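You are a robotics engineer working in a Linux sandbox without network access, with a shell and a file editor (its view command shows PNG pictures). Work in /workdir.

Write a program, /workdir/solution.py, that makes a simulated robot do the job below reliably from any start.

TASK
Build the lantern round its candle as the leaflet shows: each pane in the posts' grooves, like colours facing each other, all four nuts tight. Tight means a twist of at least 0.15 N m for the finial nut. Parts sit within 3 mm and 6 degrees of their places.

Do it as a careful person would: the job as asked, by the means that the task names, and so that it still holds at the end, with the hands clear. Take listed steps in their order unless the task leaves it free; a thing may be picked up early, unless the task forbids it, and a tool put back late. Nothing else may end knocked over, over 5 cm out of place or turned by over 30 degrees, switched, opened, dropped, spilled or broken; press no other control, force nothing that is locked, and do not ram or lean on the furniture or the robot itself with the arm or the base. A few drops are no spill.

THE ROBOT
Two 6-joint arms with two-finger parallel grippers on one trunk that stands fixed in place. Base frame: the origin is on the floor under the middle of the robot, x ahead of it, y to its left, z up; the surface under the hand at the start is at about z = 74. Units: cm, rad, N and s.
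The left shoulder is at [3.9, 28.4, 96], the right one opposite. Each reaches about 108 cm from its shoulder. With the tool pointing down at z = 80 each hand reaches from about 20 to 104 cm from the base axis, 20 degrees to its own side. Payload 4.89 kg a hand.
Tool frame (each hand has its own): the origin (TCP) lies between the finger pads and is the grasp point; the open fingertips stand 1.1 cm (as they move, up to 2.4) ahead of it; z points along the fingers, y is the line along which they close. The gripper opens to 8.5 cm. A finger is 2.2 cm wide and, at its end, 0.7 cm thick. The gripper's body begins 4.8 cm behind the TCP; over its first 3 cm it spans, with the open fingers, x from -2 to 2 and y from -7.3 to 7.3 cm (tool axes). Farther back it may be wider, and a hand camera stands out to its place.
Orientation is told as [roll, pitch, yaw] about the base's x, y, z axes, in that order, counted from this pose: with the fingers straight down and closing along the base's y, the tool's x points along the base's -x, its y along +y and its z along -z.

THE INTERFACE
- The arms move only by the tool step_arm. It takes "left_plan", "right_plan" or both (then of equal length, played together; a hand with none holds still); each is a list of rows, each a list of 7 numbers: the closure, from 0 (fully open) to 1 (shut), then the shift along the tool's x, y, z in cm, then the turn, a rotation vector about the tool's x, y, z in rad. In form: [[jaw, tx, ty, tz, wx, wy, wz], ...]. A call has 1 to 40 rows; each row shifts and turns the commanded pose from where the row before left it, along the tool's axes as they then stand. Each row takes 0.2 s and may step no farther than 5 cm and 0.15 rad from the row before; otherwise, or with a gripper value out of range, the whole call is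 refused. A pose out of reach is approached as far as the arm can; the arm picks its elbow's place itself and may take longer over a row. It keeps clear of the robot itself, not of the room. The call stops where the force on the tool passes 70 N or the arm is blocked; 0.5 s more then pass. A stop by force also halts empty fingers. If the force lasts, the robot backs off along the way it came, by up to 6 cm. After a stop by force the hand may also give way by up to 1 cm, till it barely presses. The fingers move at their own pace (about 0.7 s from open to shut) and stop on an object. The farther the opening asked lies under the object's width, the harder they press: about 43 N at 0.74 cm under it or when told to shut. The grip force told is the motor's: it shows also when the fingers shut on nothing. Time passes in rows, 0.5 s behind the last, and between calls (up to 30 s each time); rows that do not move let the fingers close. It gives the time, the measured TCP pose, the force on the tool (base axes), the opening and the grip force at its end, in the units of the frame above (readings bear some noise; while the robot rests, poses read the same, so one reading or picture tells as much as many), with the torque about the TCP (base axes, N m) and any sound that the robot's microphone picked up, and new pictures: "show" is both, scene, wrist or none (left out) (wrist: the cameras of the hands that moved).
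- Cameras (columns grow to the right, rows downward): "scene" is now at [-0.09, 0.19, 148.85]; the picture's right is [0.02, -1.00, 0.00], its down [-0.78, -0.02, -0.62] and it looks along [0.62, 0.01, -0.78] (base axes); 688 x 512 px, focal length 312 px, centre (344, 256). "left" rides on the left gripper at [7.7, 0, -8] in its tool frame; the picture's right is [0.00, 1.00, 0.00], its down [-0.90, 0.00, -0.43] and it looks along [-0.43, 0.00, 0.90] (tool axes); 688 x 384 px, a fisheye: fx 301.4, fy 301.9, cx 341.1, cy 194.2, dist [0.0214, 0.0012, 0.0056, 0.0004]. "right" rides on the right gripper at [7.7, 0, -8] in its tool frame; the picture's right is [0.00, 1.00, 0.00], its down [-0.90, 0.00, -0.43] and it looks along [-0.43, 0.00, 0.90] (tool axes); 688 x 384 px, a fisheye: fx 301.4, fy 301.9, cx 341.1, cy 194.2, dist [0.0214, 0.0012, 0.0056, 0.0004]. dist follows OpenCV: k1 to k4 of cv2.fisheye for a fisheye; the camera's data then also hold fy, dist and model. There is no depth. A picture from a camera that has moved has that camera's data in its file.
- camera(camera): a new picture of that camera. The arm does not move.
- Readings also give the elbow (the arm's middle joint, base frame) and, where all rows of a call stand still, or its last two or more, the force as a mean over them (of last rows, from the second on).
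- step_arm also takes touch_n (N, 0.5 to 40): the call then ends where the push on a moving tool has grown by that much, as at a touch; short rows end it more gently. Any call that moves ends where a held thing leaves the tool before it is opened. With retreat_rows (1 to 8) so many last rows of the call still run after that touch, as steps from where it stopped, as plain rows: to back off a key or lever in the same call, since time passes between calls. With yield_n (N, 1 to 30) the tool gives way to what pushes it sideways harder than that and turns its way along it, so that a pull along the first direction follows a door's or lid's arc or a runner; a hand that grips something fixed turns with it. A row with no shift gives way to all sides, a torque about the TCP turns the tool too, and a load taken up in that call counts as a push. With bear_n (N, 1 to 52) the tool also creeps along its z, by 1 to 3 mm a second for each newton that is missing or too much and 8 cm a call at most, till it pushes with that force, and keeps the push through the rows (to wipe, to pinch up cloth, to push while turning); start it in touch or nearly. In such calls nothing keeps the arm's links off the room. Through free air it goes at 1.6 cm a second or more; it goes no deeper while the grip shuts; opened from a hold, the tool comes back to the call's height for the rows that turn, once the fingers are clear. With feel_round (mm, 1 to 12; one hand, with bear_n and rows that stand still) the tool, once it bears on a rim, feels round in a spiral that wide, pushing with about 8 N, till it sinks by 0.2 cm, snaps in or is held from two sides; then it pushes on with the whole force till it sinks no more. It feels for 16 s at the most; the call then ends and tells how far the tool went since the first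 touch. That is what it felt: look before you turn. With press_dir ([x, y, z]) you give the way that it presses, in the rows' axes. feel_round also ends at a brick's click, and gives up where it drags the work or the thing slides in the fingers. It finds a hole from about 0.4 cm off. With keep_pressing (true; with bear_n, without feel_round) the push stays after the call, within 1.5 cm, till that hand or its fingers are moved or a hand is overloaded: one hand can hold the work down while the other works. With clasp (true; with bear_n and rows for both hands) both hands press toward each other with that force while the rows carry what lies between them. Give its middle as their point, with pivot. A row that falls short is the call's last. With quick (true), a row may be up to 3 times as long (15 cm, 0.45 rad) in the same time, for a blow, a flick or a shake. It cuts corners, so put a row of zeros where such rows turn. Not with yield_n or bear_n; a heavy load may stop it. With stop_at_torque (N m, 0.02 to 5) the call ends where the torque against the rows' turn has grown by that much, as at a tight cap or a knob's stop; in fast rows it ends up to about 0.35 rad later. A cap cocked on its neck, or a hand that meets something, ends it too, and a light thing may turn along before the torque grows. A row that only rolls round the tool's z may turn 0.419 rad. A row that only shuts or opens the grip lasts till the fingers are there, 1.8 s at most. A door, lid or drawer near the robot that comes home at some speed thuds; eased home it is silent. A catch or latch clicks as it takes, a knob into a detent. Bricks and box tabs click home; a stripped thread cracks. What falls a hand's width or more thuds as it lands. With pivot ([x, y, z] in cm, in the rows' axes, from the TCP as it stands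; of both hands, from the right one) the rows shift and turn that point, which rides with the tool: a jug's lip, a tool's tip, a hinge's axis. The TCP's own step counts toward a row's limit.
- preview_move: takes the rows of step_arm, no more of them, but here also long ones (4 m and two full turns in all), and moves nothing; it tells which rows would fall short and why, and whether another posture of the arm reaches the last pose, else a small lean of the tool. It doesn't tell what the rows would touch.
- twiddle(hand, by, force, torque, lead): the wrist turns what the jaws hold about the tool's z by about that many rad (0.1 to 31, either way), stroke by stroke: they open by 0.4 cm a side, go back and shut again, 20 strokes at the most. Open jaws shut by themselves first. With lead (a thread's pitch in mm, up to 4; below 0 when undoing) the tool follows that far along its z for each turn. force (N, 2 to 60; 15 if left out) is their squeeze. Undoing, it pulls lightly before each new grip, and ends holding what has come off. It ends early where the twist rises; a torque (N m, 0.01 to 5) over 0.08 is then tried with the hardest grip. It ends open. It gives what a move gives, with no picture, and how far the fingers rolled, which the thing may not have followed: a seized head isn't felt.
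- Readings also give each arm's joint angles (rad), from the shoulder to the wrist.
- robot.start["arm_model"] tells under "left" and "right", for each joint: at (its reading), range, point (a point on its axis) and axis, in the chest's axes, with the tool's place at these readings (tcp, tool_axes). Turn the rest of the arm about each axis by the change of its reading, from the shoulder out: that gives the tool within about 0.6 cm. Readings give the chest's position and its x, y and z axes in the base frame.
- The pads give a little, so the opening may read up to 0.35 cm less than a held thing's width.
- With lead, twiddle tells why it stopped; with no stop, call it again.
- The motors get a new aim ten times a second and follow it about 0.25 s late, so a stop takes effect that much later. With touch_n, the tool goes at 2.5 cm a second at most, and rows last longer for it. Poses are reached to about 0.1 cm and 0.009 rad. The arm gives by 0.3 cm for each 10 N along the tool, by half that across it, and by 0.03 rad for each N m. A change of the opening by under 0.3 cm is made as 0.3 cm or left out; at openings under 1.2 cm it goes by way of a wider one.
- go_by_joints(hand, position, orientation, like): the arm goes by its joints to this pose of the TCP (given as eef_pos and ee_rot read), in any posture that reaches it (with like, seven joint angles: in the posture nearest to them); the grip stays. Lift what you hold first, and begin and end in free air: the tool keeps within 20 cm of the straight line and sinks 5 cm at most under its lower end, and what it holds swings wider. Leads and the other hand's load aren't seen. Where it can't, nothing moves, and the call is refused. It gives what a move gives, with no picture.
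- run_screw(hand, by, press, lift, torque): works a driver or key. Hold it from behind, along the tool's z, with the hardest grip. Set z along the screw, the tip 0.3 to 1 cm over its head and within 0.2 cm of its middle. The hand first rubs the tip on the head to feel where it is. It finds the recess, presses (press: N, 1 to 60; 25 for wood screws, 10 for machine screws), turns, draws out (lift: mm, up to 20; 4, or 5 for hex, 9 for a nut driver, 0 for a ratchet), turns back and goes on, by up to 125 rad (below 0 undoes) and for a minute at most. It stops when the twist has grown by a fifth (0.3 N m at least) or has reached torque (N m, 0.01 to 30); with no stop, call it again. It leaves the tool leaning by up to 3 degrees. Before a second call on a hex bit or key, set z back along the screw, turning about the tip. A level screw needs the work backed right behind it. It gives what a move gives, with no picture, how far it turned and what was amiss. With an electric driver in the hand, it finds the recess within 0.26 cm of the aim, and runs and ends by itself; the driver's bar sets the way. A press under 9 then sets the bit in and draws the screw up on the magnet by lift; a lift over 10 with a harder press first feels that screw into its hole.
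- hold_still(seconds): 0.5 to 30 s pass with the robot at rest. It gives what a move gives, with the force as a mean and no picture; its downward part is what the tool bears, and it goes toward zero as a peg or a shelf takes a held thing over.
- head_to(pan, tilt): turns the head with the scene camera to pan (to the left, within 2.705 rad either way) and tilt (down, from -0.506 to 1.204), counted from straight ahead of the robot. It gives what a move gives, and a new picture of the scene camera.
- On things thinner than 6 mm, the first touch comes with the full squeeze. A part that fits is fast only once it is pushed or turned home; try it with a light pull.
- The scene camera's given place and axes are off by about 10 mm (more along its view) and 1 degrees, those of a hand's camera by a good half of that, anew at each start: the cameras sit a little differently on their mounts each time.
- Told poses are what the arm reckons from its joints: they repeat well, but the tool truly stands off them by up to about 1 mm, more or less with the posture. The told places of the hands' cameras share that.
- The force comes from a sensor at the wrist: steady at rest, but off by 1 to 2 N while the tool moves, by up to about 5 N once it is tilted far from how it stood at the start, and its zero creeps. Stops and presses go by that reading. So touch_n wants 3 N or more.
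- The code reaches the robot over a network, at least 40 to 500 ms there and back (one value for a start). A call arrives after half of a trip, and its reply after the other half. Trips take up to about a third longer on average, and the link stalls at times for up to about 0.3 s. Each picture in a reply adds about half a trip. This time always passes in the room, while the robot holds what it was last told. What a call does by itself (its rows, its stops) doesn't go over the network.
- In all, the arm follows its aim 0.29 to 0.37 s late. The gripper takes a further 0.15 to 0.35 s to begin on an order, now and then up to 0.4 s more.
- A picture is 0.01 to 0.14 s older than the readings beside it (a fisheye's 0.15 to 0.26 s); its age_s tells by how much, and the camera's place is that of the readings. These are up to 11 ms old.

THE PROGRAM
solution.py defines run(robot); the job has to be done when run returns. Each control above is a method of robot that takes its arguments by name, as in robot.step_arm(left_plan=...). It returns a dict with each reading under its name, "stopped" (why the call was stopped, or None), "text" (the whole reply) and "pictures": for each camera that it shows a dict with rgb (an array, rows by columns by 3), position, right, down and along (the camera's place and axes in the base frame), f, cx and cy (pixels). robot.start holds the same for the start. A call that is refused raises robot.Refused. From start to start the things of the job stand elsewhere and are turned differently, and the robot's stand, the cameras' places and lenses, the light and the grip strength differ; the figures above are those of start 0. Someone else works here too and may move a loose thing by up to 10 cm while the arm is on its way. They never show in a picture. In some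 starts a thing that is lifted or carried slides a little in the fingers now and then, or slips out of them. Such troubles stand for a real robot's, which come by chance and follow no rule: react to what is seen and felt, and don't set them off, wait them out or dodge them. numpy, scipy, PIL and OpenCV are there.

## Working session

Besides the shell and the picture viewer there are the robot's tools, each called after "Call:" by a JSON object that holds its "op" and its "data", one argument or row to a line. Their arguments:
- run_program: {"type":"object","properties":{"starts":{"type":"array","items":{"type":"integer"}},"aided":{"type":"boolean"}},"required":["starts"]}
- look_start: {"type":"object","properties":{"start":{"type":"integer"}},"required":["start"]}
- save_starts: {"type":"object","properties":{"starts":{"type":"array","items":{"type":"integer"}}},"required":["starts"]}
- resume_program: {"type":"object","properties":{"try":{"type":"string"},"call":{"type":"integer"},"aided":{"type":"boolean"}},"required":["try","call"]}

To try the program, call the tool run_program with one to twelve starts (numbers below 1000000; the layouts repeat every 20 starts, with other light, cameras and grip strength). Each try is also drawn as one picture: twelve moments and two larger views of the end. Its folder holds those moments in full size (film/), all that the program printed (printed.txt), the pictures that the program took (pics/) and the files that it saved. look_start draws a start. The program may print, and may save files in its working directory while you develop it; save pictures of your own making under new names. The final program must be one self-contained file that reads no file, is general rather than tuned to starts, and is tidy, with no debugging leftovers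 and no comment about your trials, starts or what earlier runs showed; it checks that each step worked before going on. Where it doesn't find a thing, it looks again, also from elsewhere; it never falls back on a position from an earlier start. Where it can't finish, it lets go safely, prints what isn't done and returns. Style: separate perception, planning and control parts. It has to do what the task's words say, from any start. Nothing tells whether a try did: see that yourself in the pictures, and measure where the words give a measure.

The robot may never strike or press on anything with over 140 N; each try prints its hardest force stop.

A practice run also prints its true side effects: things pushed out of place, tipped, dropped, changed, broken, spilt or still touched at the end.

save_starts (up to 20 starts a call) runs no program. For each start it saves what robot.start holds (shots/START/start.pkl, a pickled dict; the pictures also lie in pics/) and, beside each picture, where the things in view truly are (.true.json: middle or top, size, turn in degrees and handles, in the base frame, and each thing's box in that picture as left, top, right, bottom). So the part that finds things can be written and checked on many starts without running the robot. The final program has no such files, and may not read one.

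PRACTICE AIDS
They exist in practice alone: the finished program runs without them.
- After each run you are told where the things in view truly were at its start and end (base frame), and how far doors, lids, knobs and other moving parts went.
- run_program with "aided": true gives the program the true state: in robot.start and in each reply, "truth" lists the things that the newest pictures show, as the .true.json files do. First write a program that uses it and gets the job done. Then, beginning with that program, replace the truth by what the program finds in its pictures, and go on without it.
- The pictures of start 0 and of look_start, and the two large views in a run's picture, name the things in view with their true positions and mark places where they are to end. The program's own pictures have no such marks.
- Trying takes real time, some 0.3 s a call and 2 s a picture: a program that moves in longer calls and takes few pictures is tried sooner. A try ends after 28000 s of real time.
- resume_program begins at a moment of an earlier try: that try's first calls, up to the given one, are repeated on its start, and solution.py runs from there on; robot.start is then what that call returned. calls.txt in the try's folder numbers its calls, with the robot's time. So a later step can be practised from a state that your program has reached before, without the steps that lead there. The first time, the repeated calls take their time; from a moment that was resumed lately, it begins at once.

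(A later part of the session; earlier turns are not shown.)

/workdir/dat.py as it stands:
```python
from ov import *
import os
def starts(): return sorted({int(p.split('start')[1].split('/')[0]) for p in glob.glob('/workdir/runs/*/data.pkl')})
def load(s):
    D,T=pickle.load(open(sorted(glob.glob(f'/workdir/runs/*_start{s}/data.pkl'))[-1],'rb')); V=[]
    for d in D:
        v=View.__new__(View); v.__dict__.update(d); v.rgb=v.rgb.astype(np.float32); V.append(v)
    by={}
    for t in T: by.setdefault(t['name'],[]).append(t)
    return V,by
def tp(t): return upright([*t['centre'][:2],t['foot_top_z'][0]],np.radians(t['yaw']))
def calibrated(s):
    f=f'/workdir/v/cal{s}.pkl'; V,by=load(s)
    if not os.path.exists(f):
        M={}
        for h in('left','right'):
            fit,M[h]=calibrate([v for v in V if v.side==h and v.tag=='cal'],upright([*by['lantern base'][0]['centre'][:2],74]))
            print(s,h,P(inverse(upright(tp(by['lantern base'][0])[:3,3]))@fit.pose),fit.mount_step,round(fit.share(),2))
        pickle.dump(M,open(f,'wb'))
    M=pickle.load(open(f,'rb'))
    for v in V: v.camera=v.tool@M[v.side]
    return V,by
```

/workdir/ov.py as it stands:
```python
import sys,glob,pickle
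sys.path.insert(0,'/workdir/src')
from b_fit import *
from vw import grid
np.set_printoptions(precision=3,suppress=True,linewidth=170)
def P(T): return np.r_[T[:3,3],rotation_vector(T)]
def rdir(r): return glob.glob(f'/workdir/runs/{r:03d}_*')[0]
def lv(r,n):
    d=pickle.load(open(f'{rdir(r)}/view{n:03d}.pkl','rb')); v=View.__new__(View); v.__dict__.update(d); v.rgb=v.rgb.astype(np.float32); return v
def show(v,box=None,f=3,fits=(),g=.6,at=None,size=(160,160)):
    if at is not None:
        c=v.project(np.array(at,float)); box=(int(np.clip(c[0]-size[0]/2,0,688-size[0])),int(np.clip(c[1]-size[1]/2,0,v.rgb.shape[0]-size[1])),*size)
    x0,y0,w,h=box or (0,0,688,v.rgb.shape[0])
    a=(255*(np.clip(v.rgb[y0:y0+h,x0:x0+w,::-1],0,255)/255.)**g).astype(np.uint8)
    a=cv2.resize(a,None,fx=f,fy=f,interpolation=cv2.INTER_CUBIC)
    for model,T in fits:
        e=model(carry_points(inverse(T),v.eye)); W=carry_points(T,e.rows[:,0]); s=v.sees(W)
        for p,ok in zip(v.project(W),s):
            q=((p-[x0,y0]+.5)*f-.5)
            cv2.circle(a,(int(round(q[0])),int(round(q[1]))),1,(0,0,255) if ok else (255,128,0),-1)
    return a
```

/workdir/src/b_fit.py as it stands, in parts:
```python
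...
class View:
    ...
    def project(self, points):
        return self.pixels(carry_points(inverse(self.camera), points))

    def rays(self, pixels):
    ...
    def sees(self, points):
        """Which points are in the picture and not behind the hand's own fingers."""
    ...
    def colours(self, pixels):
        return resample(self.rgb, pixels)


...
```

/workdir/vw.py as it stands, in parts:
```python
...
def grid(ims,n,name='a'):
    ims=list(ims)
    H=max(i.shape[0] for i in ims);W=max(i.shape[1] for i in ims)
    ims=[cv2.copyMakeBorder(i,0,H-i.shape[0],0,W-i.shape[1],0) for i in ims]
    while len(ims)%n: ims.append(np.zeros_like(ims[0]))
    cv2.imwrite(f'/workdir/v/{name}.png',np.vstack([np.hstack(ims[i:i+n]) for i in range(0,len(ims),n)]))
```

View /workdir/v/a.png

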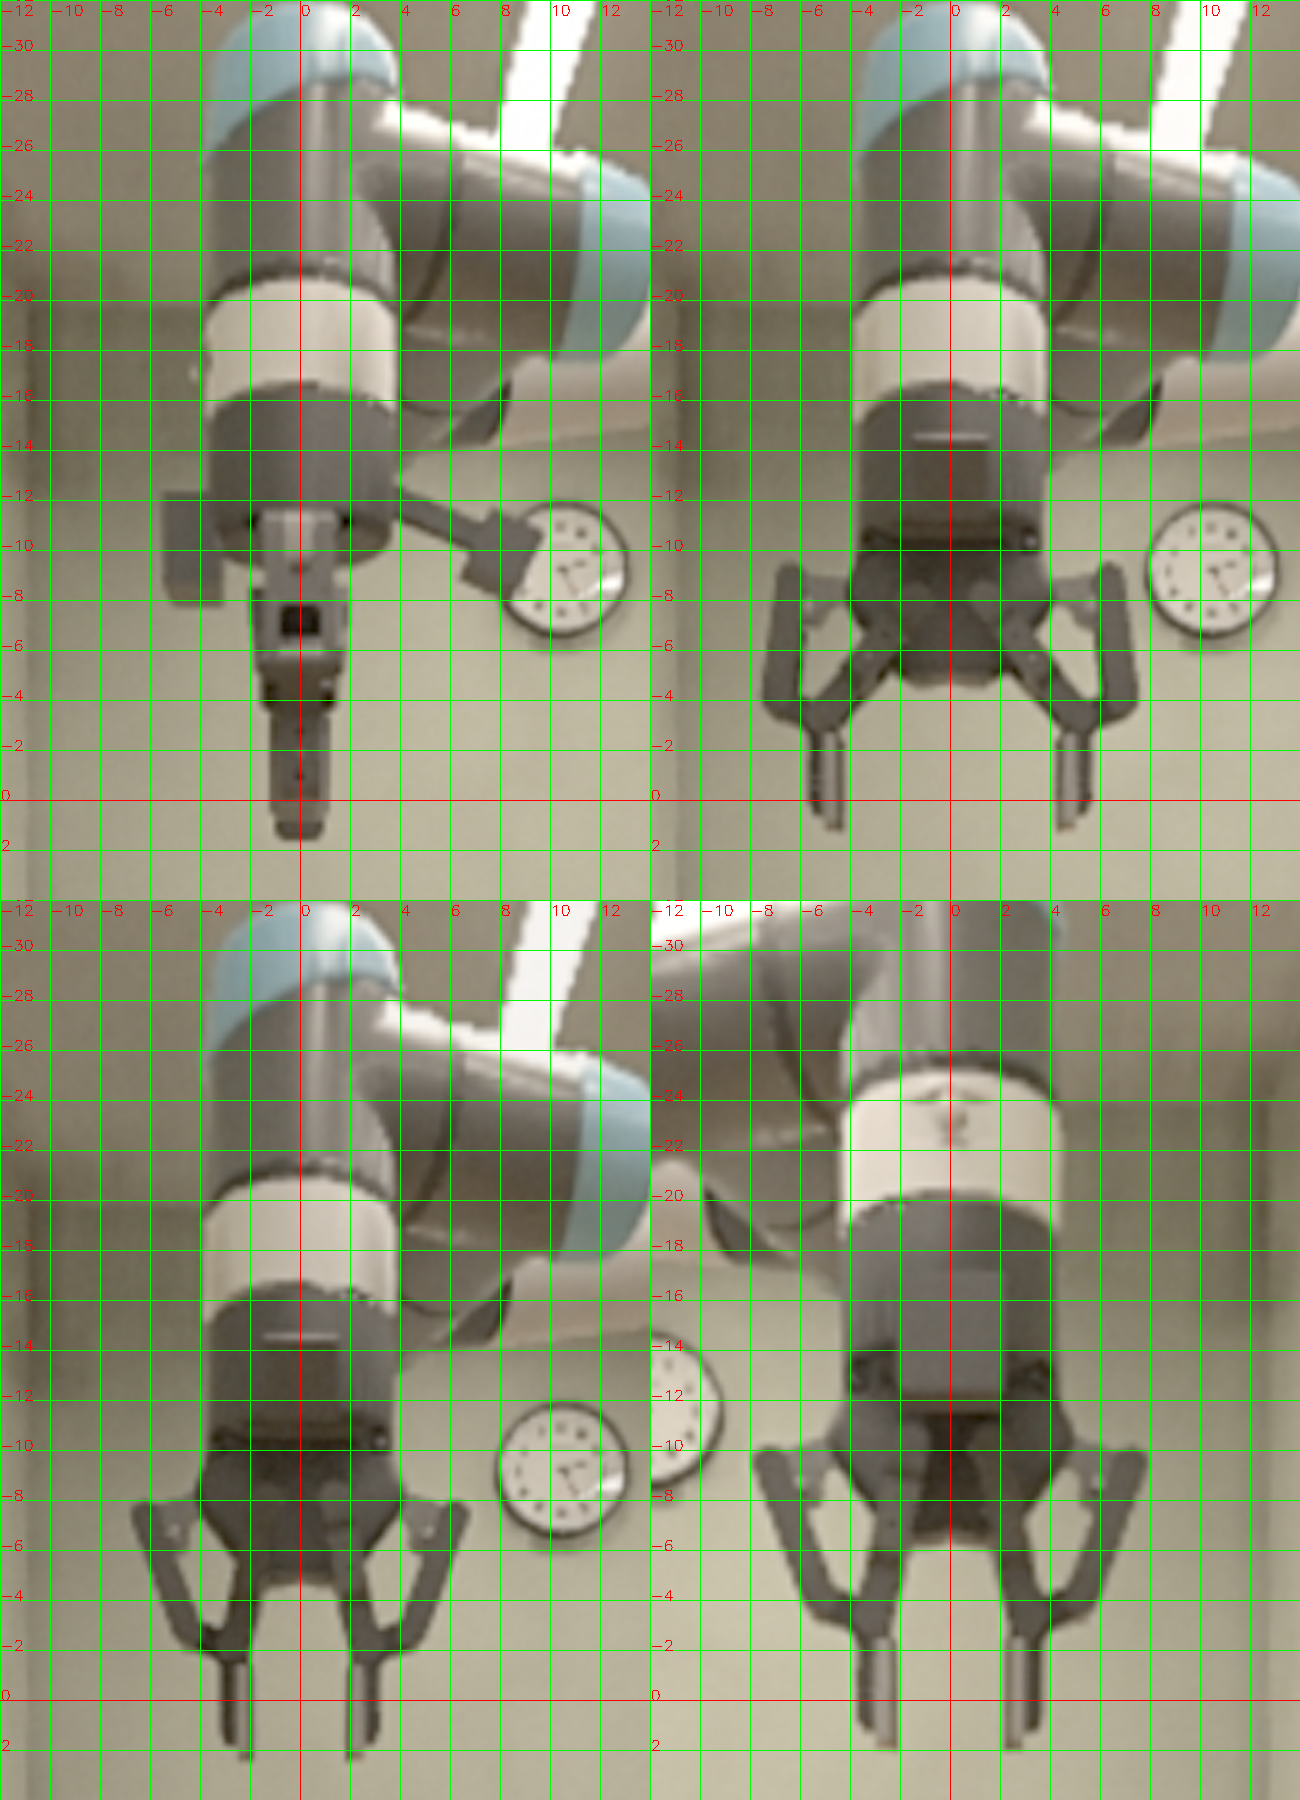

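```bash
cd /workdir && cat > src/c_find.py <<'EOF'
from b_fit import *
# =============================================================================
# Perception: finding the parts on the table
# =============================================================================

CELL = 0.25
GRID_X, GRID_Y = np.arange(26, 122, CELL), np.arange(-58, 58, CELL)
GRID = np.stack(np.meshgrid(GRID_X, GRID_Y, indexing="ij"), -1)
MATERIALS = ("wood", "timber", "iron", "brass", "amber", "violet", "wax", "paper")


def tints(rgb):
    """Redness, blueness and lightness on a log scale, so that light and colour cast only shift them."""
    red, green, blue = np.moveaxis(np.log(np.maximum(rgb, 0) + 6), -1, 0)
    return np.stack([red - green, blue - green, green], -1)


def wood_tint(views, table):
    """The table's redness and blueness in one camera's views."""
    spots = np.insert(GRID[48:260:6, 70:400:6].reshape(-1, 2), 2, table, axis=1)
    seen = [tints(view.colours(view.project(spots[view.sees(spots)]))) for view in views]
    return np.median(np.concatenate(seen), 0)[:2]


def ramp(values, low, high):
    return np.clip((values - low) / (high - low), 0, 1)


def materials(view):
    """For each pixel, how much it looks like each material, and whether it shows the table's things at all."""
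    red, blue, light = np.moveaxis(tints(cv2.GaussianBlur(view.rgb, (0, 0), 1.0)) - [*view.wood, 0], -1, 0)
    pixels = np.stack(np.meshgrid(np.arange(0, red.shape[1], 2), np.arange(0, red.shape[0], 2)), -1)
    valid = view.sees((view.eye + 30 * view.rays(pixels)).reshape(-1, 3)).reshape(pixels.shape[:2])
    valid = cv2.erode(cv2.resize(valid.astype(np.uint8), red.shape[::-1]), np.ones((7, 7))) > 0
    bare = valid & (np.abs(red) < 0.04) & (np.abs(blue) < 0.06)
    light = light - np.median(light[bare if bare.sum() > 2000 else valid])
    orange = red - 0.1 + 0.17 * blue
    grey = ramp(blue, 0.12, 0.19) * ramp(red, 0.04, -0.04)
    found = {
        "wood": ramp(np.abs(red), 0.09, 0.05) * ramp(np.abs(blue), 0.13, 0.08) * ramp(light, -0.7, -0.5),
        "timber": ramp(red, 0.04, 0.08) * ramp(np.abs(blue + 0.1), 0.28, 0.2) * ramp(light, -0.15, -0.3),
        "iron": grey * ramp(light, -0.2, -0.4),
        "brass": ramp(blue, -0.18, -0.32) * ramp(orange, 0.03, -0.02),
        "amber": ramp(blue, -0.22, -0.38) * ramp(orange, 0.02, 0.08),
        "violet": ramp(blue, 0.2, 0.4) * ramp(red, 0.03, 0.1),
        "wax": ramp(blue - red, 0.11, 0.17) * ramp(blue - red, 0.32, 0.26) * ramp(light, -0.1, 0.1),
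        "paper": ramp(blue - red, 0.22, 0.3) * ramp(red, 0.04, -0.04) * ramp(light, -0.3, -0.1),
    }
    return [(layer * valid).astype(np.float32) for layer in (*(found[name] for name in MATERIALS), valid)]


class Evidence:
    """What a set of views tells about each spot above the table."""

    def __init__(self, views, table):
        self.views, self.table = views, table
        self.layers = [materials(view) for view in views]
        self.sums = {}

    def votes(self, height):
        """For each material, the weight of the views that show it at this height; under "all", of all views."""
        if height not in self.sums:
            points = np.insert(GRID, 2, self.table + height, axis=2)
            total = 0
            for view, layers in zip(self.views, self.layers):
                pixels = view.project(points).astype(np.float32)
                way = view.eye - points
                weight = (np.maximum(way[..., 2], 0) / np.linalg.norm(way, axis=-1)) ** 3
                total = total + weight * np.array([cv2.remap(layer, pixels, None, cv2.INTER_LINEAR) for layer in layers])
            self.sums[height] = dict(zip((*MATERIALS, "all"), total.astype(np.float32)))
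        return self.sums[height]

    def share(self, material, height, against=None):
        """The share of the views that show the material, among all or among those that speak against it."""
        votes = self.votes(height)
        rest = votes["all"] - votes[material] if against is None else sum(votes[name] for name in against)
        return votes[material] / (votes[material] + rest + 0.1)
EOF
cat > m4.py <<'EOF'
from dat import *
from c_find import *
import time
def prep(s):
    V,by=calibrated(s)
    for h in('left','right'):
        w=wood_tint([v for v in V if v.side==h and v.tag=='survey'],74)
        for v in V:
            if v.side==h: v.wood=w
    return V,by
if __name__=='__main__':
    ims=[]
    for s in map(int,sys.argv[1:]):
        V,by=prep(s); t=time.time(); E=Evidence([v for v in V if v.tag=='survey'],74)
        rgb=lambda r,g,b:(np.stack([b,g,r],-1)[30:350,40:420][::-1,::-1]*255).astype(np.uint8)
        ims+=[rgb(E.share('brass',1.3,('wood','paper')),E.share('iron',1.3,('wood','paper')),E.share('timber',1.3,('wood','paper'))),rgb(E.share('wax',5.3),E.share('brass',4.2),E.share('paper',.3)),
          rgb(E.share('amber',11,('wood','timber','paper','iron')),np.minimum(E.share('iron',10.5),E.share('iron',5.3)),E.share('violet',11,('wood','timber','paper','iron'))),rgb(E.share('amber',11),E.votes(1.3)['all']/12,E.share('violet',11))]
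        print(time.time()-t)
    grid(ims,4)
EOF
python m4.py 2 0 8 5
```

```text
4.214178800582886
4.132916212081909
3.087313175201416
3.082512617111206
```

View /workdir/v/a.png

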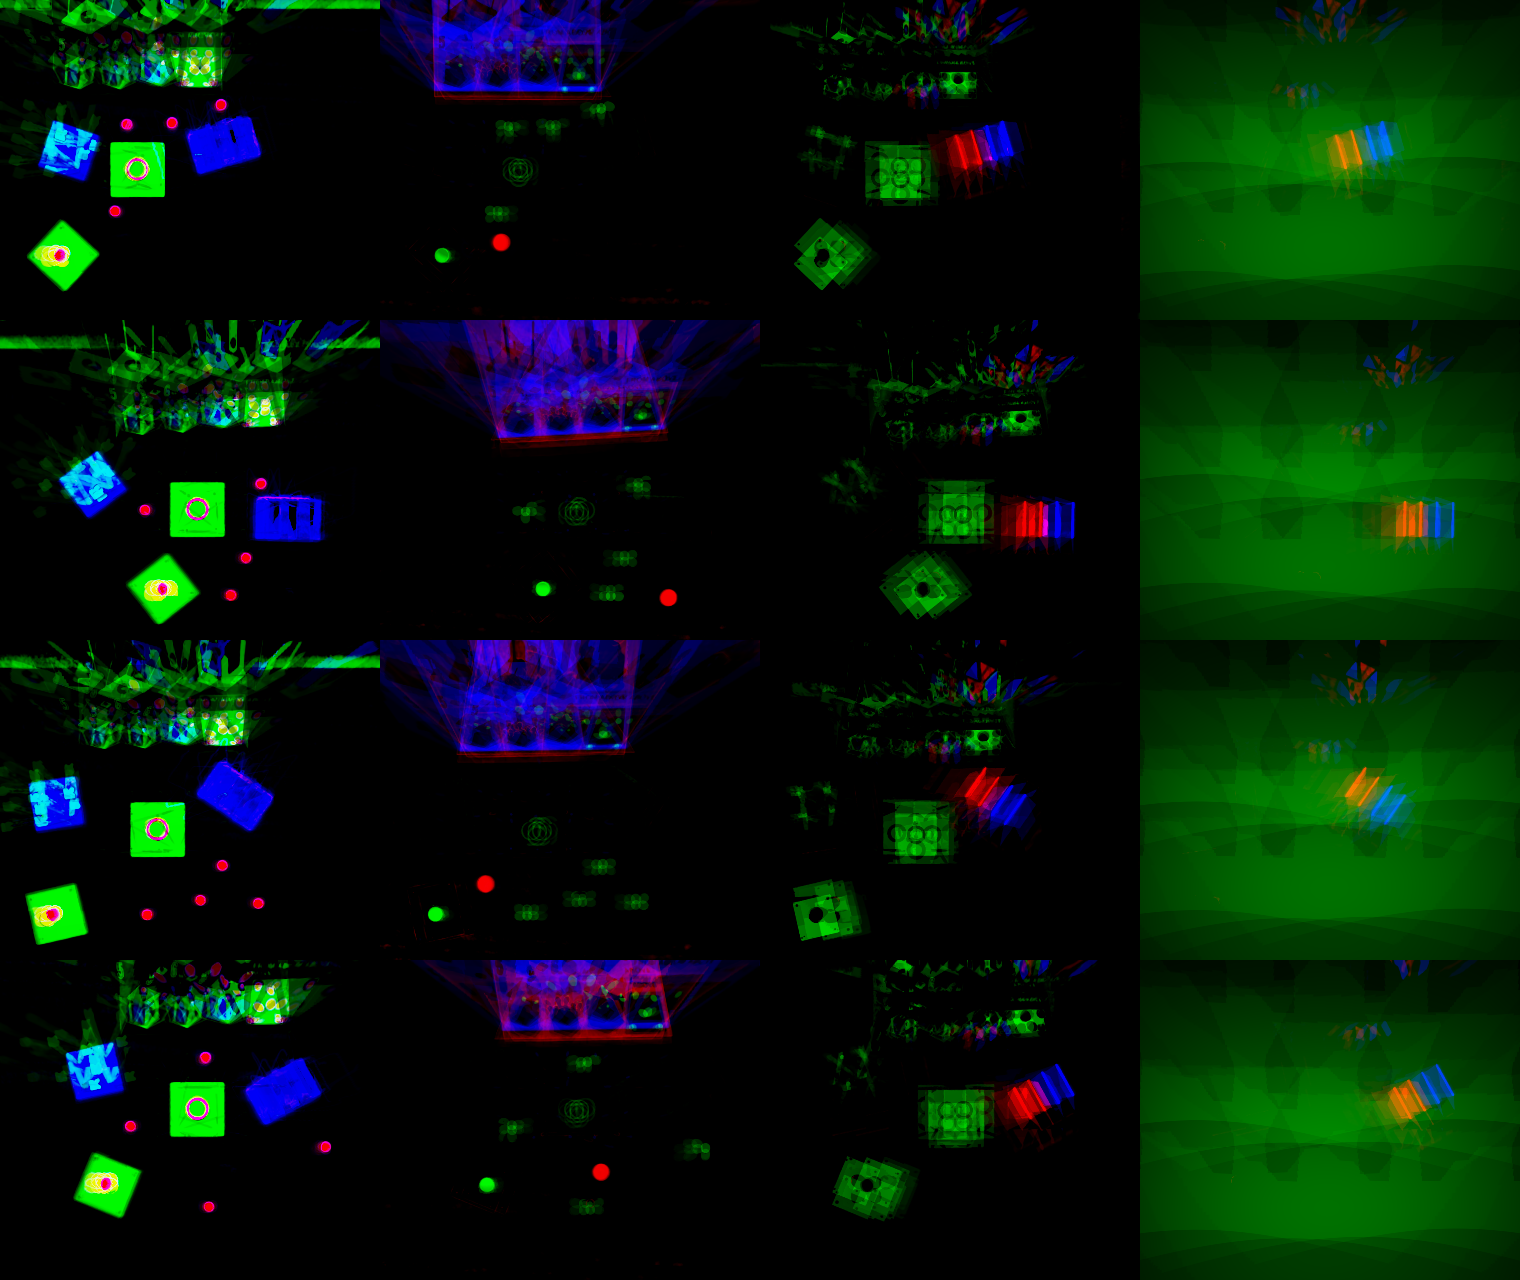

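```bash
cd /workdir; ls; wc -l src/*.py; cat src/a_geometry.py src/b_fit.py
```

```text
build.py
cal1.py
cal2.py
cal4.pkl
cal4b.pkl
col.py
dat.py
dbg.py
exp1.py
exp10.py
exp11.py
exp12.py
exp13.py
exp2.py
exp3.py
exp4.py
exp5.py
exp6.py
exp7.py
exp8.py
exp9.py
exphead.py
explib.py
m1.py
m2.py
m3.py
m4.py
mount4.pkl
ov.py
pc.py
pics
runs
shots
solution.py
src
start0
t.py
t1.py
t2.py
tmp.pkl
truthtab.py
v
vw.py
  121 src/a_geometry.py
  308 src/b_fit.py
   77 src/c_find.py
   71 src/d_reach.py
   81 src/e_control.py
  658 total
"""Builds the leaded lantern: candle, posts, panes, roof and nuts, in the leaflet's order.

Units are cm, rad and N. A pose is a 4 x 4 matrix. A part's own frame has its
origin in the middle of its foot, with z up.
"""
from dataclasses import dataclass, field

import cv2
import numpy as np
from scipy.ndimage import gaussian_filter1d
from scipy.spatial.transform import Rotation

# =============================================================================
# The kit, the hand and geometry helpers
# =============================================================================

QUARTER = np.pi / 2

BASE_HALF, BASE_FLOOR, BASE_RIM = 6.9, 1.2, 1.1
RING_INNER, RING_OUTER, RING_TOP = 2.32, 2.61, 1.85
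ROD_OFFSET, ROD_TOP = 5.2, 13.4
CANDLE_RADIUS, CANDLE_HEIGHT = 2.2, 5.45
POST_HALF, POST_HEIGHT, BORE_RADIUS = 1.0, 11.0, 0.35
PANE_HALF, PANE_SKIN, PANE_HEIGHT = 4.5, 0.15, 10.8
ROOF_HALF, ROOF_PLATE, ROOF_HOLE = 6.6, 0.3, 0.4
KNOB_RADIUS, KNOB_TOP = 1.7, 4.2
NUT_RADIUS, NUT_COLLAR, NUT_HEIGHT = 1.3, 1.3, 2.2
BOARD_TOP, RACK_FLOOR = 1.4, 0.8

FULL_OPENING = 8.5
FINGERS_DOWN = np.diag([-1.0, 1.0, -1.0])


def pose(position=(0, 0, 0), axes=None):
    result = np.eye(4)
    result[:3, 3] = position
    if axes is not None:
        result[:3, :3] = axes
    return result


def rotation(vector):
    return cv2.Rodrigues(np.asarray(vector, float))[0]


def rotation_vector(axes):
    return Rotation.from_matrix(axes[:3, :3]).as_rotvec()


def upright(position, yaw=0.0):
    return pose(position, rotation([0, 0, yaw]))


def tool_pose(position, yaw=0.0, tilt=0.0):
    """Fingers down, turned by yaw, and leaning away from the hand's camera by tilt."""
    return pose(position, rotation([0, 0, yaw]) @ rotation([0, -tilt, 0]) @ FINGERS_DOWN)


def inverse(frame):
    return pose(-frame[:3, :3].T @ frame[:3, 3], frame[:3, :3].T)


def carry_points(frame, points):
    return np.asarray(points, float) @ frame[:3, :3].T + frame[:3, 3]


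def shifted(frame, offset):
    return pose(frame[:3, 3] + offset, frame[:3, :3])


def raised(frame, height):
    return shifted(frame, [0, 0, height])


def at_height(frame, z):
    return raised(frame, z - frame[2, 3])


def nudged(frame, step):
    """The frame shifted by step[:3] and turned by step[3:], both in its own axes."""
    return frame @ pose(step[:3], rotation(step[3:]))


def yaw_of(frame):
    """The turn about the vertical, read from the y axis so that it also suits a leaning tool."""
    return np.arctan2(-frame[0, 1], frame[1, 1])


def lean_of(frame):
    return np.arccos(min(1.0, abs(frame[2, 2])))


def wrapped(angle, period=2 * np.pi):
    return (angle + period / 2) % period - period / 2


def gap(first, second):
    """The distance between two frames, seen from above."""
    return float(np.hypot(*(first[:2, 3] - second[:2, 3])))


def fingertip(opening):
    """How far the fingertips stand ahead of the TCP."""
    return 1.1 + 5.4 * (np.sqrt(1 - ((opening / 2 - 0.5) / 5.715) ** 2) - 0.755)


def hand_boxes(opening):
    """The gripper as (middle, half sizes) boxes in the tool frame."""
    tip, half = fingertip(opening), opening / 2
    boxes = [((0, 0, -6.3), (2.0, 7.3 - 0.15 * (FULL_OPENING - opening), 1.5))]
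    for side in (-1, 1):
        boxes.append(((0, side * (half + 0.4), tip - 1.0), (1.1, 0.4, 1.0)))
        boxes.append(((0, side * (half + 0.7), tip - 3.0), (1.15, 0.7, 1.0)))
        boxes.append(((0, side * (half + 1.9), (tip - 8.6) / 2), (1.9, 1.6, (tip + 1.0) / 2)))
    return [(np.array(middle, float), np.array(size)) for middle, size in boxes]


_PITCH = np.radians(25.5)
NOMINAL_MOUNT = pose([7.7, 0, -8], np.array([[0, 1, 0],
                                             [-np.cos(_PITCH), 0, -np.sin(_PITCH)],
                                             [-np.sin(_PITCH), 0, np.cos(_PITCH)]]).T)
from a_geometry import *
# =============================================================================
# Perception: cameras and the fitting of edge models
# =============================================================================


class View:
    """A picture with its camera's pose. A hand's view also knows the tool's pose and opening."""

    def __init__(self, picture, tcp=None, mount=None, opening=None):
        self.rgb = picture["rgb"].astype(np.float32)
        self.focal = np.array([picture["f"], picture.get("fy", picture["f"])])
        self.centre = np.array([picture["cx"], picture["cy"]])
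        self.dist = picture.get("dist")
        left, _, right = np.linalg.svd(np.column_stack([picture[k] for k in ("right", "down", "along")]))
        self.camera = pose(picture["position"], left @ right)
        self.tool, self.opening = None, opening
        if tcp is not None:
            self.tool = pose(tcp, self.camera[:3, :3] @ NOMINAL_MOUNT[:3, :3].T)
            self.camera = self.tool @ mount

    @property
    def eye(self):
        return self.camera[:3, 3]

    def _bend(self, angle):
        return 1 + sum(k * angle ** (2 * n + 2) for n, k in enumerate(self.dist))

    def pixels(self, local):
        """Where points, given in the camera's frame, show in the picture."""
        if self.dist is None:
            return local[..., :2] / np.maximum(local[..., 2:], 1e-3) * self.focal + self.centre
        radius = np.maximum(np.hypot(local[..., 0], local[..., 1]), 1e-9)
        angle = np.minimum(np.arctan2(radius, local[..., 2]), 1.6)
        return local[..., :2] * (angle * self._bend(angle) / radius)[..., None] * self.focal + self.centre

    def project(self, points):
        return self.pixels(carry_points(inverse(self.camera), points))

    def rays(self, pixels):
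        flat = (np.asarray(pixels, float) - self.centre) / self.focal
        if self.dist is None:
            local = np.concatenate([flat, np.ones_like(flat[..., :1])], -1)
        else:
            bent = angle = np.maximum(np.linalg.norm(flat, axis=-1), 1e-9)
            for _ in range(6):
                angle = bent / self._bend(np.minimum(angle, 1.4))
            local = np.concatenate([flat * (np.sin(angle) / bent)[..., None], np.cos(angle)[..., None]], -1)
        return local @ self.camera[:3, :3].T

    def on_plane(self, pixels, z):
        rays = self.rays(pixels)
        return self.eye + rays * ((z - self.eye[2]) / np.minimum(rays[..., 2], -1e-3))[..., None]

    def framed(self, pixels, margin=4):
        rows, columns = self.rgb.shape[:2]
        inside = ((pixels > margin) & (pixels < [columns - margin, rows - margin])).all(-1)
        if self.dist is not None:
            inside &= np.linalg.norm(pixels - self.centre, axis=-1) < 330
        return inside

    def sees(self, points):
        """Which points are in the picture and not behind the hand's own fingers."""
        seen = self.framed(self.project(points))
        if self.tool is not None:
            back = inverse(self.tool)
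            eye, ends = carry_points(back, self.eye), carry_points(back, points)
            for middle, half in hand_boxes(self.opening):
                seen &= ~crosses_box(eye - middle, ends - middle, half + 0.06)
        return seen

    def colours(self, pixels):
        return resample(self.rgb, pixels)


def resample(image, pixels):
    grid = np.asarray(pixels, np.float32).reshape(len(pixels), -1, 2)
    values = cv2.remap(image, grid, None, cv2.INTER_CUBIC, borderMode=cv2.BORDER_REPLICATE)
    return values.reshape(np.shape(pixels)[:-1] + image.shape[2:])


def crosses_box(start, ends, half):
    """Whether each line from start to an end passes through the box of these half sizes round the origin."""
    way = ends - start
    way = np.where(np.abs(way) < 1e-9, 1e-9, way)
    first, second = (-half - start) / way, (half - start) / way
    enter, leave = np.minimum(first, second).max(-1), np.maximum(first, second).min(-1)
    return (enter < leave) & (enter < 1) & (leave > 0)


GAMMA = 2.2

# How an edge's inner side differs from its outer side, as a direction in RGB.
ANY = np.zeros(3)
DARKER = -np.array([0.75, 0.6, 0.28])
BRASSY = np.array([0.75, 0.55, -0.37])
LESS_BLUE = np.array([0.3, 0.0, -0.95])
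PALER = np.array([0.1, 0.4, 0.9])


class Edges:
    """Points along a part's edges: place, direction, outward side, contrast and name of each."""

    def __init__(self):
        self.rows, self.names = np.zeros((0, 4, 3)), np.zeros(0, "U8")

    def add(self, name, points, along, outward, contrast):
        self.rows = np.concatenate([self.rows, np.stack(np.broadcast_arrays(points, along, outward, contrast), 1)])
        self.names = np.concatenate([self.names, [name] * len(points)])

    def line(self, name, start, end, outward, contrast, spacing, margin=0.12):
        start, end = np.array(start, float), np.array(end, float)
        length = np.linalg.norm(end - start)
        steps = np.linspace(margin, length - margin, max(2, round(length / spacing)))[:, None]
        along = (end - start) / length
        self.add(name, start + steps * along, along, np.array(outward, float), contrast)

    def circle(self, name, middle, radius, contrast, count, eye=None, facing=None):
        """With facing 1 or -1, only the arc that is turned to the eye or away from it."""
        angles = np.linspace(0, 2 * np.pi, count, endpoint=False)
        outward = np.stack([np.cos(angles), np.sin(angles), 0 * angles], 1)
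        if facing:
            outward = outward[facing * (outward @ (eye - middle) - radius) > 0]
        self.add(name, middle + radius * outward, np.cross([0, 0, 1], outward), outward, contrast)

    def flanks(self, name, radius, low, high, eye, contrast, spacing):
        """The two outlines of an upright cylinder."""
        distance = np.hypot(*eye[:2])
        if distance > 1.5 * radius:
            for side in (-1, 1):
                angle = np.arctan2(eye[1], eye[0]) + side * np.arccos(radius / distance)
                out = np.array([np.cos(angle), np.sin(angle), 0])
                self.line(name, radius * out + [0, 0, low], radius * out + [0, 0, high], out, contrast, spacing)


def box_sides(half_x, half_y):
    """For each side of an upright box: its normal, its direction, its distance and its half length."""
    for quarter in range(4):
        axes = rotation([0, 0, quarter * QUARTER])
        depth, half = (half_x, half_y) if quarter % 2 == 0 else (half_y, half_x)
        yield axes[:, 0], axes[:, 1], depth, half


def box_flanks(edges, half_x, half_y, low, high, eye, contrast, spacing):
    """The upright edges of a box that bound it against what lies behind."""
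    for x in (-half_x, half_x):
        for y in (-half_y, half_y):
            if ((eye[0] - x) * x > 0) != ((eye[1] - y) * y > 0):
                out = np.cross([0, 0, 1], eye - [x, y, 0])
                out *= np.sign(out @ [x, y, 0]) / np.linalg.norm(out)
                edges.line("flank", [x, y, low], [x, y, high], out, contrast, spacing)


UP = np.array([0, 0, 1.0])


def base_edges(eye):
    edges = Edges()
    for out, along, depth, half in box_sides(BASE_HALF, BASE_HALF):
        if eye @ out < depth + 0.3:
            middle = out * depth + UP * BASE_RIM
            edges.line("plate", middle - along * half, middle + along * half, out, DARKER, 0.55, 0.6)
    edges.circle("ring", UP * RING_TOP, RING_OUTER, BRASSY, 48, eye, -1)
    edges.circle("ring", UP * RING_TOP, RING_INNER, -BRASSY, 48, eye, 1)
    return edges


def candle_edges(eye):
    edges = Edges()
    edges.circle("top", UP * CANDLE_HEIGHT, CANDLE_RADIUS, PALER, 48, eye, -1)
    edges.circle("brim", UP * CANDLE_HEIGHT, CANDLE_RADIUS, ANY, 48, eye, 1)
    edges.flanks("flank", CANDLE_RADIUS, 1.0, CANDLE_HEIGHT, eye, ANY, 0.4)
    return edges


def post_edges(eye):
    edges = Edges()
    edges.circle("bore", UP * POST_HEIGHT, BORE_RADIUS, DARKER, 20)
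    for out, along, depth, half in box_sides(POST_HALF, POST_HALF):
        for side in (-1, 1):
            start, end = out * depth + side * along * 0.2, out * depth + side * along * half
            edges.line("top", start + UP * POST_HEIGHT, end + UP * POST_HEIGHT, out, ANY, 0.16)
            if eye @ out > depth + 1:
                edges.line("foot", start, end, out, ANY, 0.16)
    box_flanks(edges, POST_HALF, POST_HALF, 0.2, POST_HEIGHT - 0.2, eye, ANY, 0.45)
    return edges


def pane_edges(eye):
    edges = Edges()
    for out, along, depth, half in box_sides(PANE_HALF, PANE_SKIN):
        start, end = out * depth - along * half, out * depth + along * half
        name, spacing, margin = ("top", 0.35, 0.2) if half > 1 else ("end", 0.03, 0.12)
        edges.line(name, start + UP * PANE_HEIGHT, end + UP * PANE_HEIGHT, out, ANY, spacing, margin)
        if eye @ out > depth + 1:
            edges.line("foot", start, end, out, ANY, spacing, margin)
    box_flanks(edges, PANE_HALF, PANE_SKIN, 0.2, PANE_HEIGHT - 0.2, eye, ANY, 0.4)
    return edges


def roof_edges(eye):
    edges = Edges()
    for out, along, depth, half in box_sides(ROOF_HALF, ROOF_HALF):
        middle = out * depth + UP * (ROOF_PLATE if eye @ out < depth else 0)
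        edges.line("plate", middle - along * half, middle + along * half, out, DARKER, 0.45, 0.4)
    edges.circle("knob", UP * KNOB_TOP, KNOB_RADIUS, BRASSY, 32, eye, -1)
    return edges


def nut_edges(eye):
    edges = Edges()
    edges.circle("collar", UP * NUT_COLLAR, NUT_RADIUS, LESS_BLUE, 60)
    return edges


def find_steps(view, pixels, normals, contrasts, reach):
    """For each pixel, the offset along its normal to the nearest fitting step in colour, and its strength."""
    offsets = np.arange(-reach - 2, reach + 2.01, 0.25)
    sideways = normals[:, ::-1] * [-1, 1]
    grid = (pixels[:, None, None] + offsets[:, None, None] * normals[:, None, None]
            + np.array([-1.2, 0, 1.2])[:, None] * sideways[:, None, None])
    profiles = np.maximum(view.colours(grid).mean(2), 0) + 1
    if reach < 2:                                   # a lens blurs light, not pixel values
        level = profiles.mean(1, keepdims=True)
        profiles = level * (profiles / level) ** GAMMA / GAMMA
    fall = -4 * gaussian_filter1d(profiles, 2.8, axis=1, order=1, mode="nearest")
    slope = np.where(contrasts.any(1)[:, None], np.einsum("nsc,nc->ns", fall, contrasts),
                     np.linalg.norm(fall, axis=2))
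    peaks = (slope >= np.roll(slope, 1, 1)) & (slope > np.roll(slope, -1, 1)) & (np.abs(offsets) <= reach)
    merit = np.sqrt(np.maximum(slope, 0)) * peaks * np.exp(-0.5 * (offsets / (reach + 0.5)) ** 2)
    rows, best = np.arange(len(pixels)), np.clip(merit.argmax(1), 2, len(offsets) - 3)
    before, top, after = (slope[rows, best + step] for step in (-2, 0, 2))
    fine = np.clip(0.5 * (before - after) / np.minimum(before - 2 * top + after, -1e-6), -1, 1)
    return offsets[best] + 0.5 * fine, np.where(merit[rows, best] > 0, top, 0)


@dataclass
class Fit:
    """A fitted pose, and for each point that was in view its edge's name and whether it was met."""
    pose: np.ndarray
    mount_step: np.ndarray
    names: np.ndarray
    met: np.ndarray

    def share(self, *names):
        chosen = np.isin(self.names, names) if names else np.ones(len(self.met), bool)
        return float(self.met[chosen].mean()) if chosen.sum() >= 2 else 0.0


def match_edges(view, camera, place, model, reach, hidden):
    """Model points with the pixels at which their edges show, the edges' normals and their strength."""
    local = inverse(camera) @ place
    edges = model(inverse(local)[:3, 3])
    world = carry_points(place, edges.rows[:, 0])
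    keep = view.sees(world)
    if hidden:
        keep &= ~hidden(view, world)
    points, along, outward, contrasts = edges.rows[keep].transpose(1, 0, 2)
    if not len(points):
        return points, np.zeros((0, 2)), np.zeros((0, 2)), np.zeros(0), edges.names[keep]
    pixels, ahead, outside = (view.pixels(carry_points(local, points + 0.01 * way)) for way in (0, along, outward))
    normals = (ahead - pixels)[:, ::-1] * [-1, 1]
    normals *= np.where(((outside - pixels) * normals).sum(1) < 0, -1, 1)[:, None]
    normals /= np.linalg.norm(normals, axis=1, keepdims=True) + 1e-12
    offsets, strength = find_steps(view, pixels, normals, contrasts, reach)
    return points, pixels + offsets[:, None] * normals, normals, strength, edges.names[keep]


def fit_edges(views, model, start, spread, reaches=(6, 3, 1.5, 1.5), mount_spread=(0,) * 6, hidden=None,
              pivot=(0, 0, 0)):
    """Moves a model from its start pose until its edges lie on those in the views.

    spread tells how far each shift and turn about the pivot may be off (0 holds it);
    mount_spread does the same for the camera on its hand.
    """
    spread = np.array([*spread, *mount_spread], float)
    free, step = np.flatnonzero(spread), np.zeros(12)

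    def poses(step):
        place = nudged(start @ pose(pivot), step[:6]) @ inverse(pose(pivot))
        return place, [nudged(view.camera, step[6:]) for view in views]

    def misses(step):
        place, cameras = poses(step)
        return np.concatenate([
            ((view.pixels(carry_points(inverse(camera) @ place, points)) - pixels) * normals).sum(1)
            for view, camera, (points, pixels, normals, _, _) in zip(views, cameras, matches)])

    for reach in reaches:
        place, cameras = poses(step)
        matches = [match_edges(view, camera, place, model, reach, hidden) for view, camera in zip(views, cameras)]
        strength = np.concatenate([match[3] for match in matches])
        trust = np.clip((strength - 1.5) / 8, 0, 1) / 0.5 ** 2
        for softness in (0.6 * reach, 0.3 * reach, 0.25 * reach):
            miss = misses(step)
            slopes = np.stack([(misses(step + 1e-4 * np.eye(12)[n]) - miss) / 1e-4 for n in free], 1)
            weighted = slopes.T * trust / (1 + (miss / softness) ** 2)
            prior = 1 / spread[free] ** 2
            step[free] -= np.linalg.solve(weighted @ slopes + np.diag(prior), weighted @ miss + prior * step[free])
    met = (np.abs(misses(step)) < 0.9) & (strength > 2.5)
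    return Fit(poses(step)[0], step[6:], np.concatenate([match[4] for match in matches]), met)


def calibrate(views, base):
    """The base's pose and the camera's true mount, from one hand's views of the base."""
    fit = fit_edges(views, base_edges, base, (2, 2, 0.15, 0, 0, 0.1), (16, 10, 5, 2.5, 1.5, 1.5),
                    mount_spread=(0.6, 0.6, 0.6, 0.015, 0.015, 0.015))
    return fit, nudged(inverse(views[0].tool) @ views[0].camera, fit.mount_step)
```

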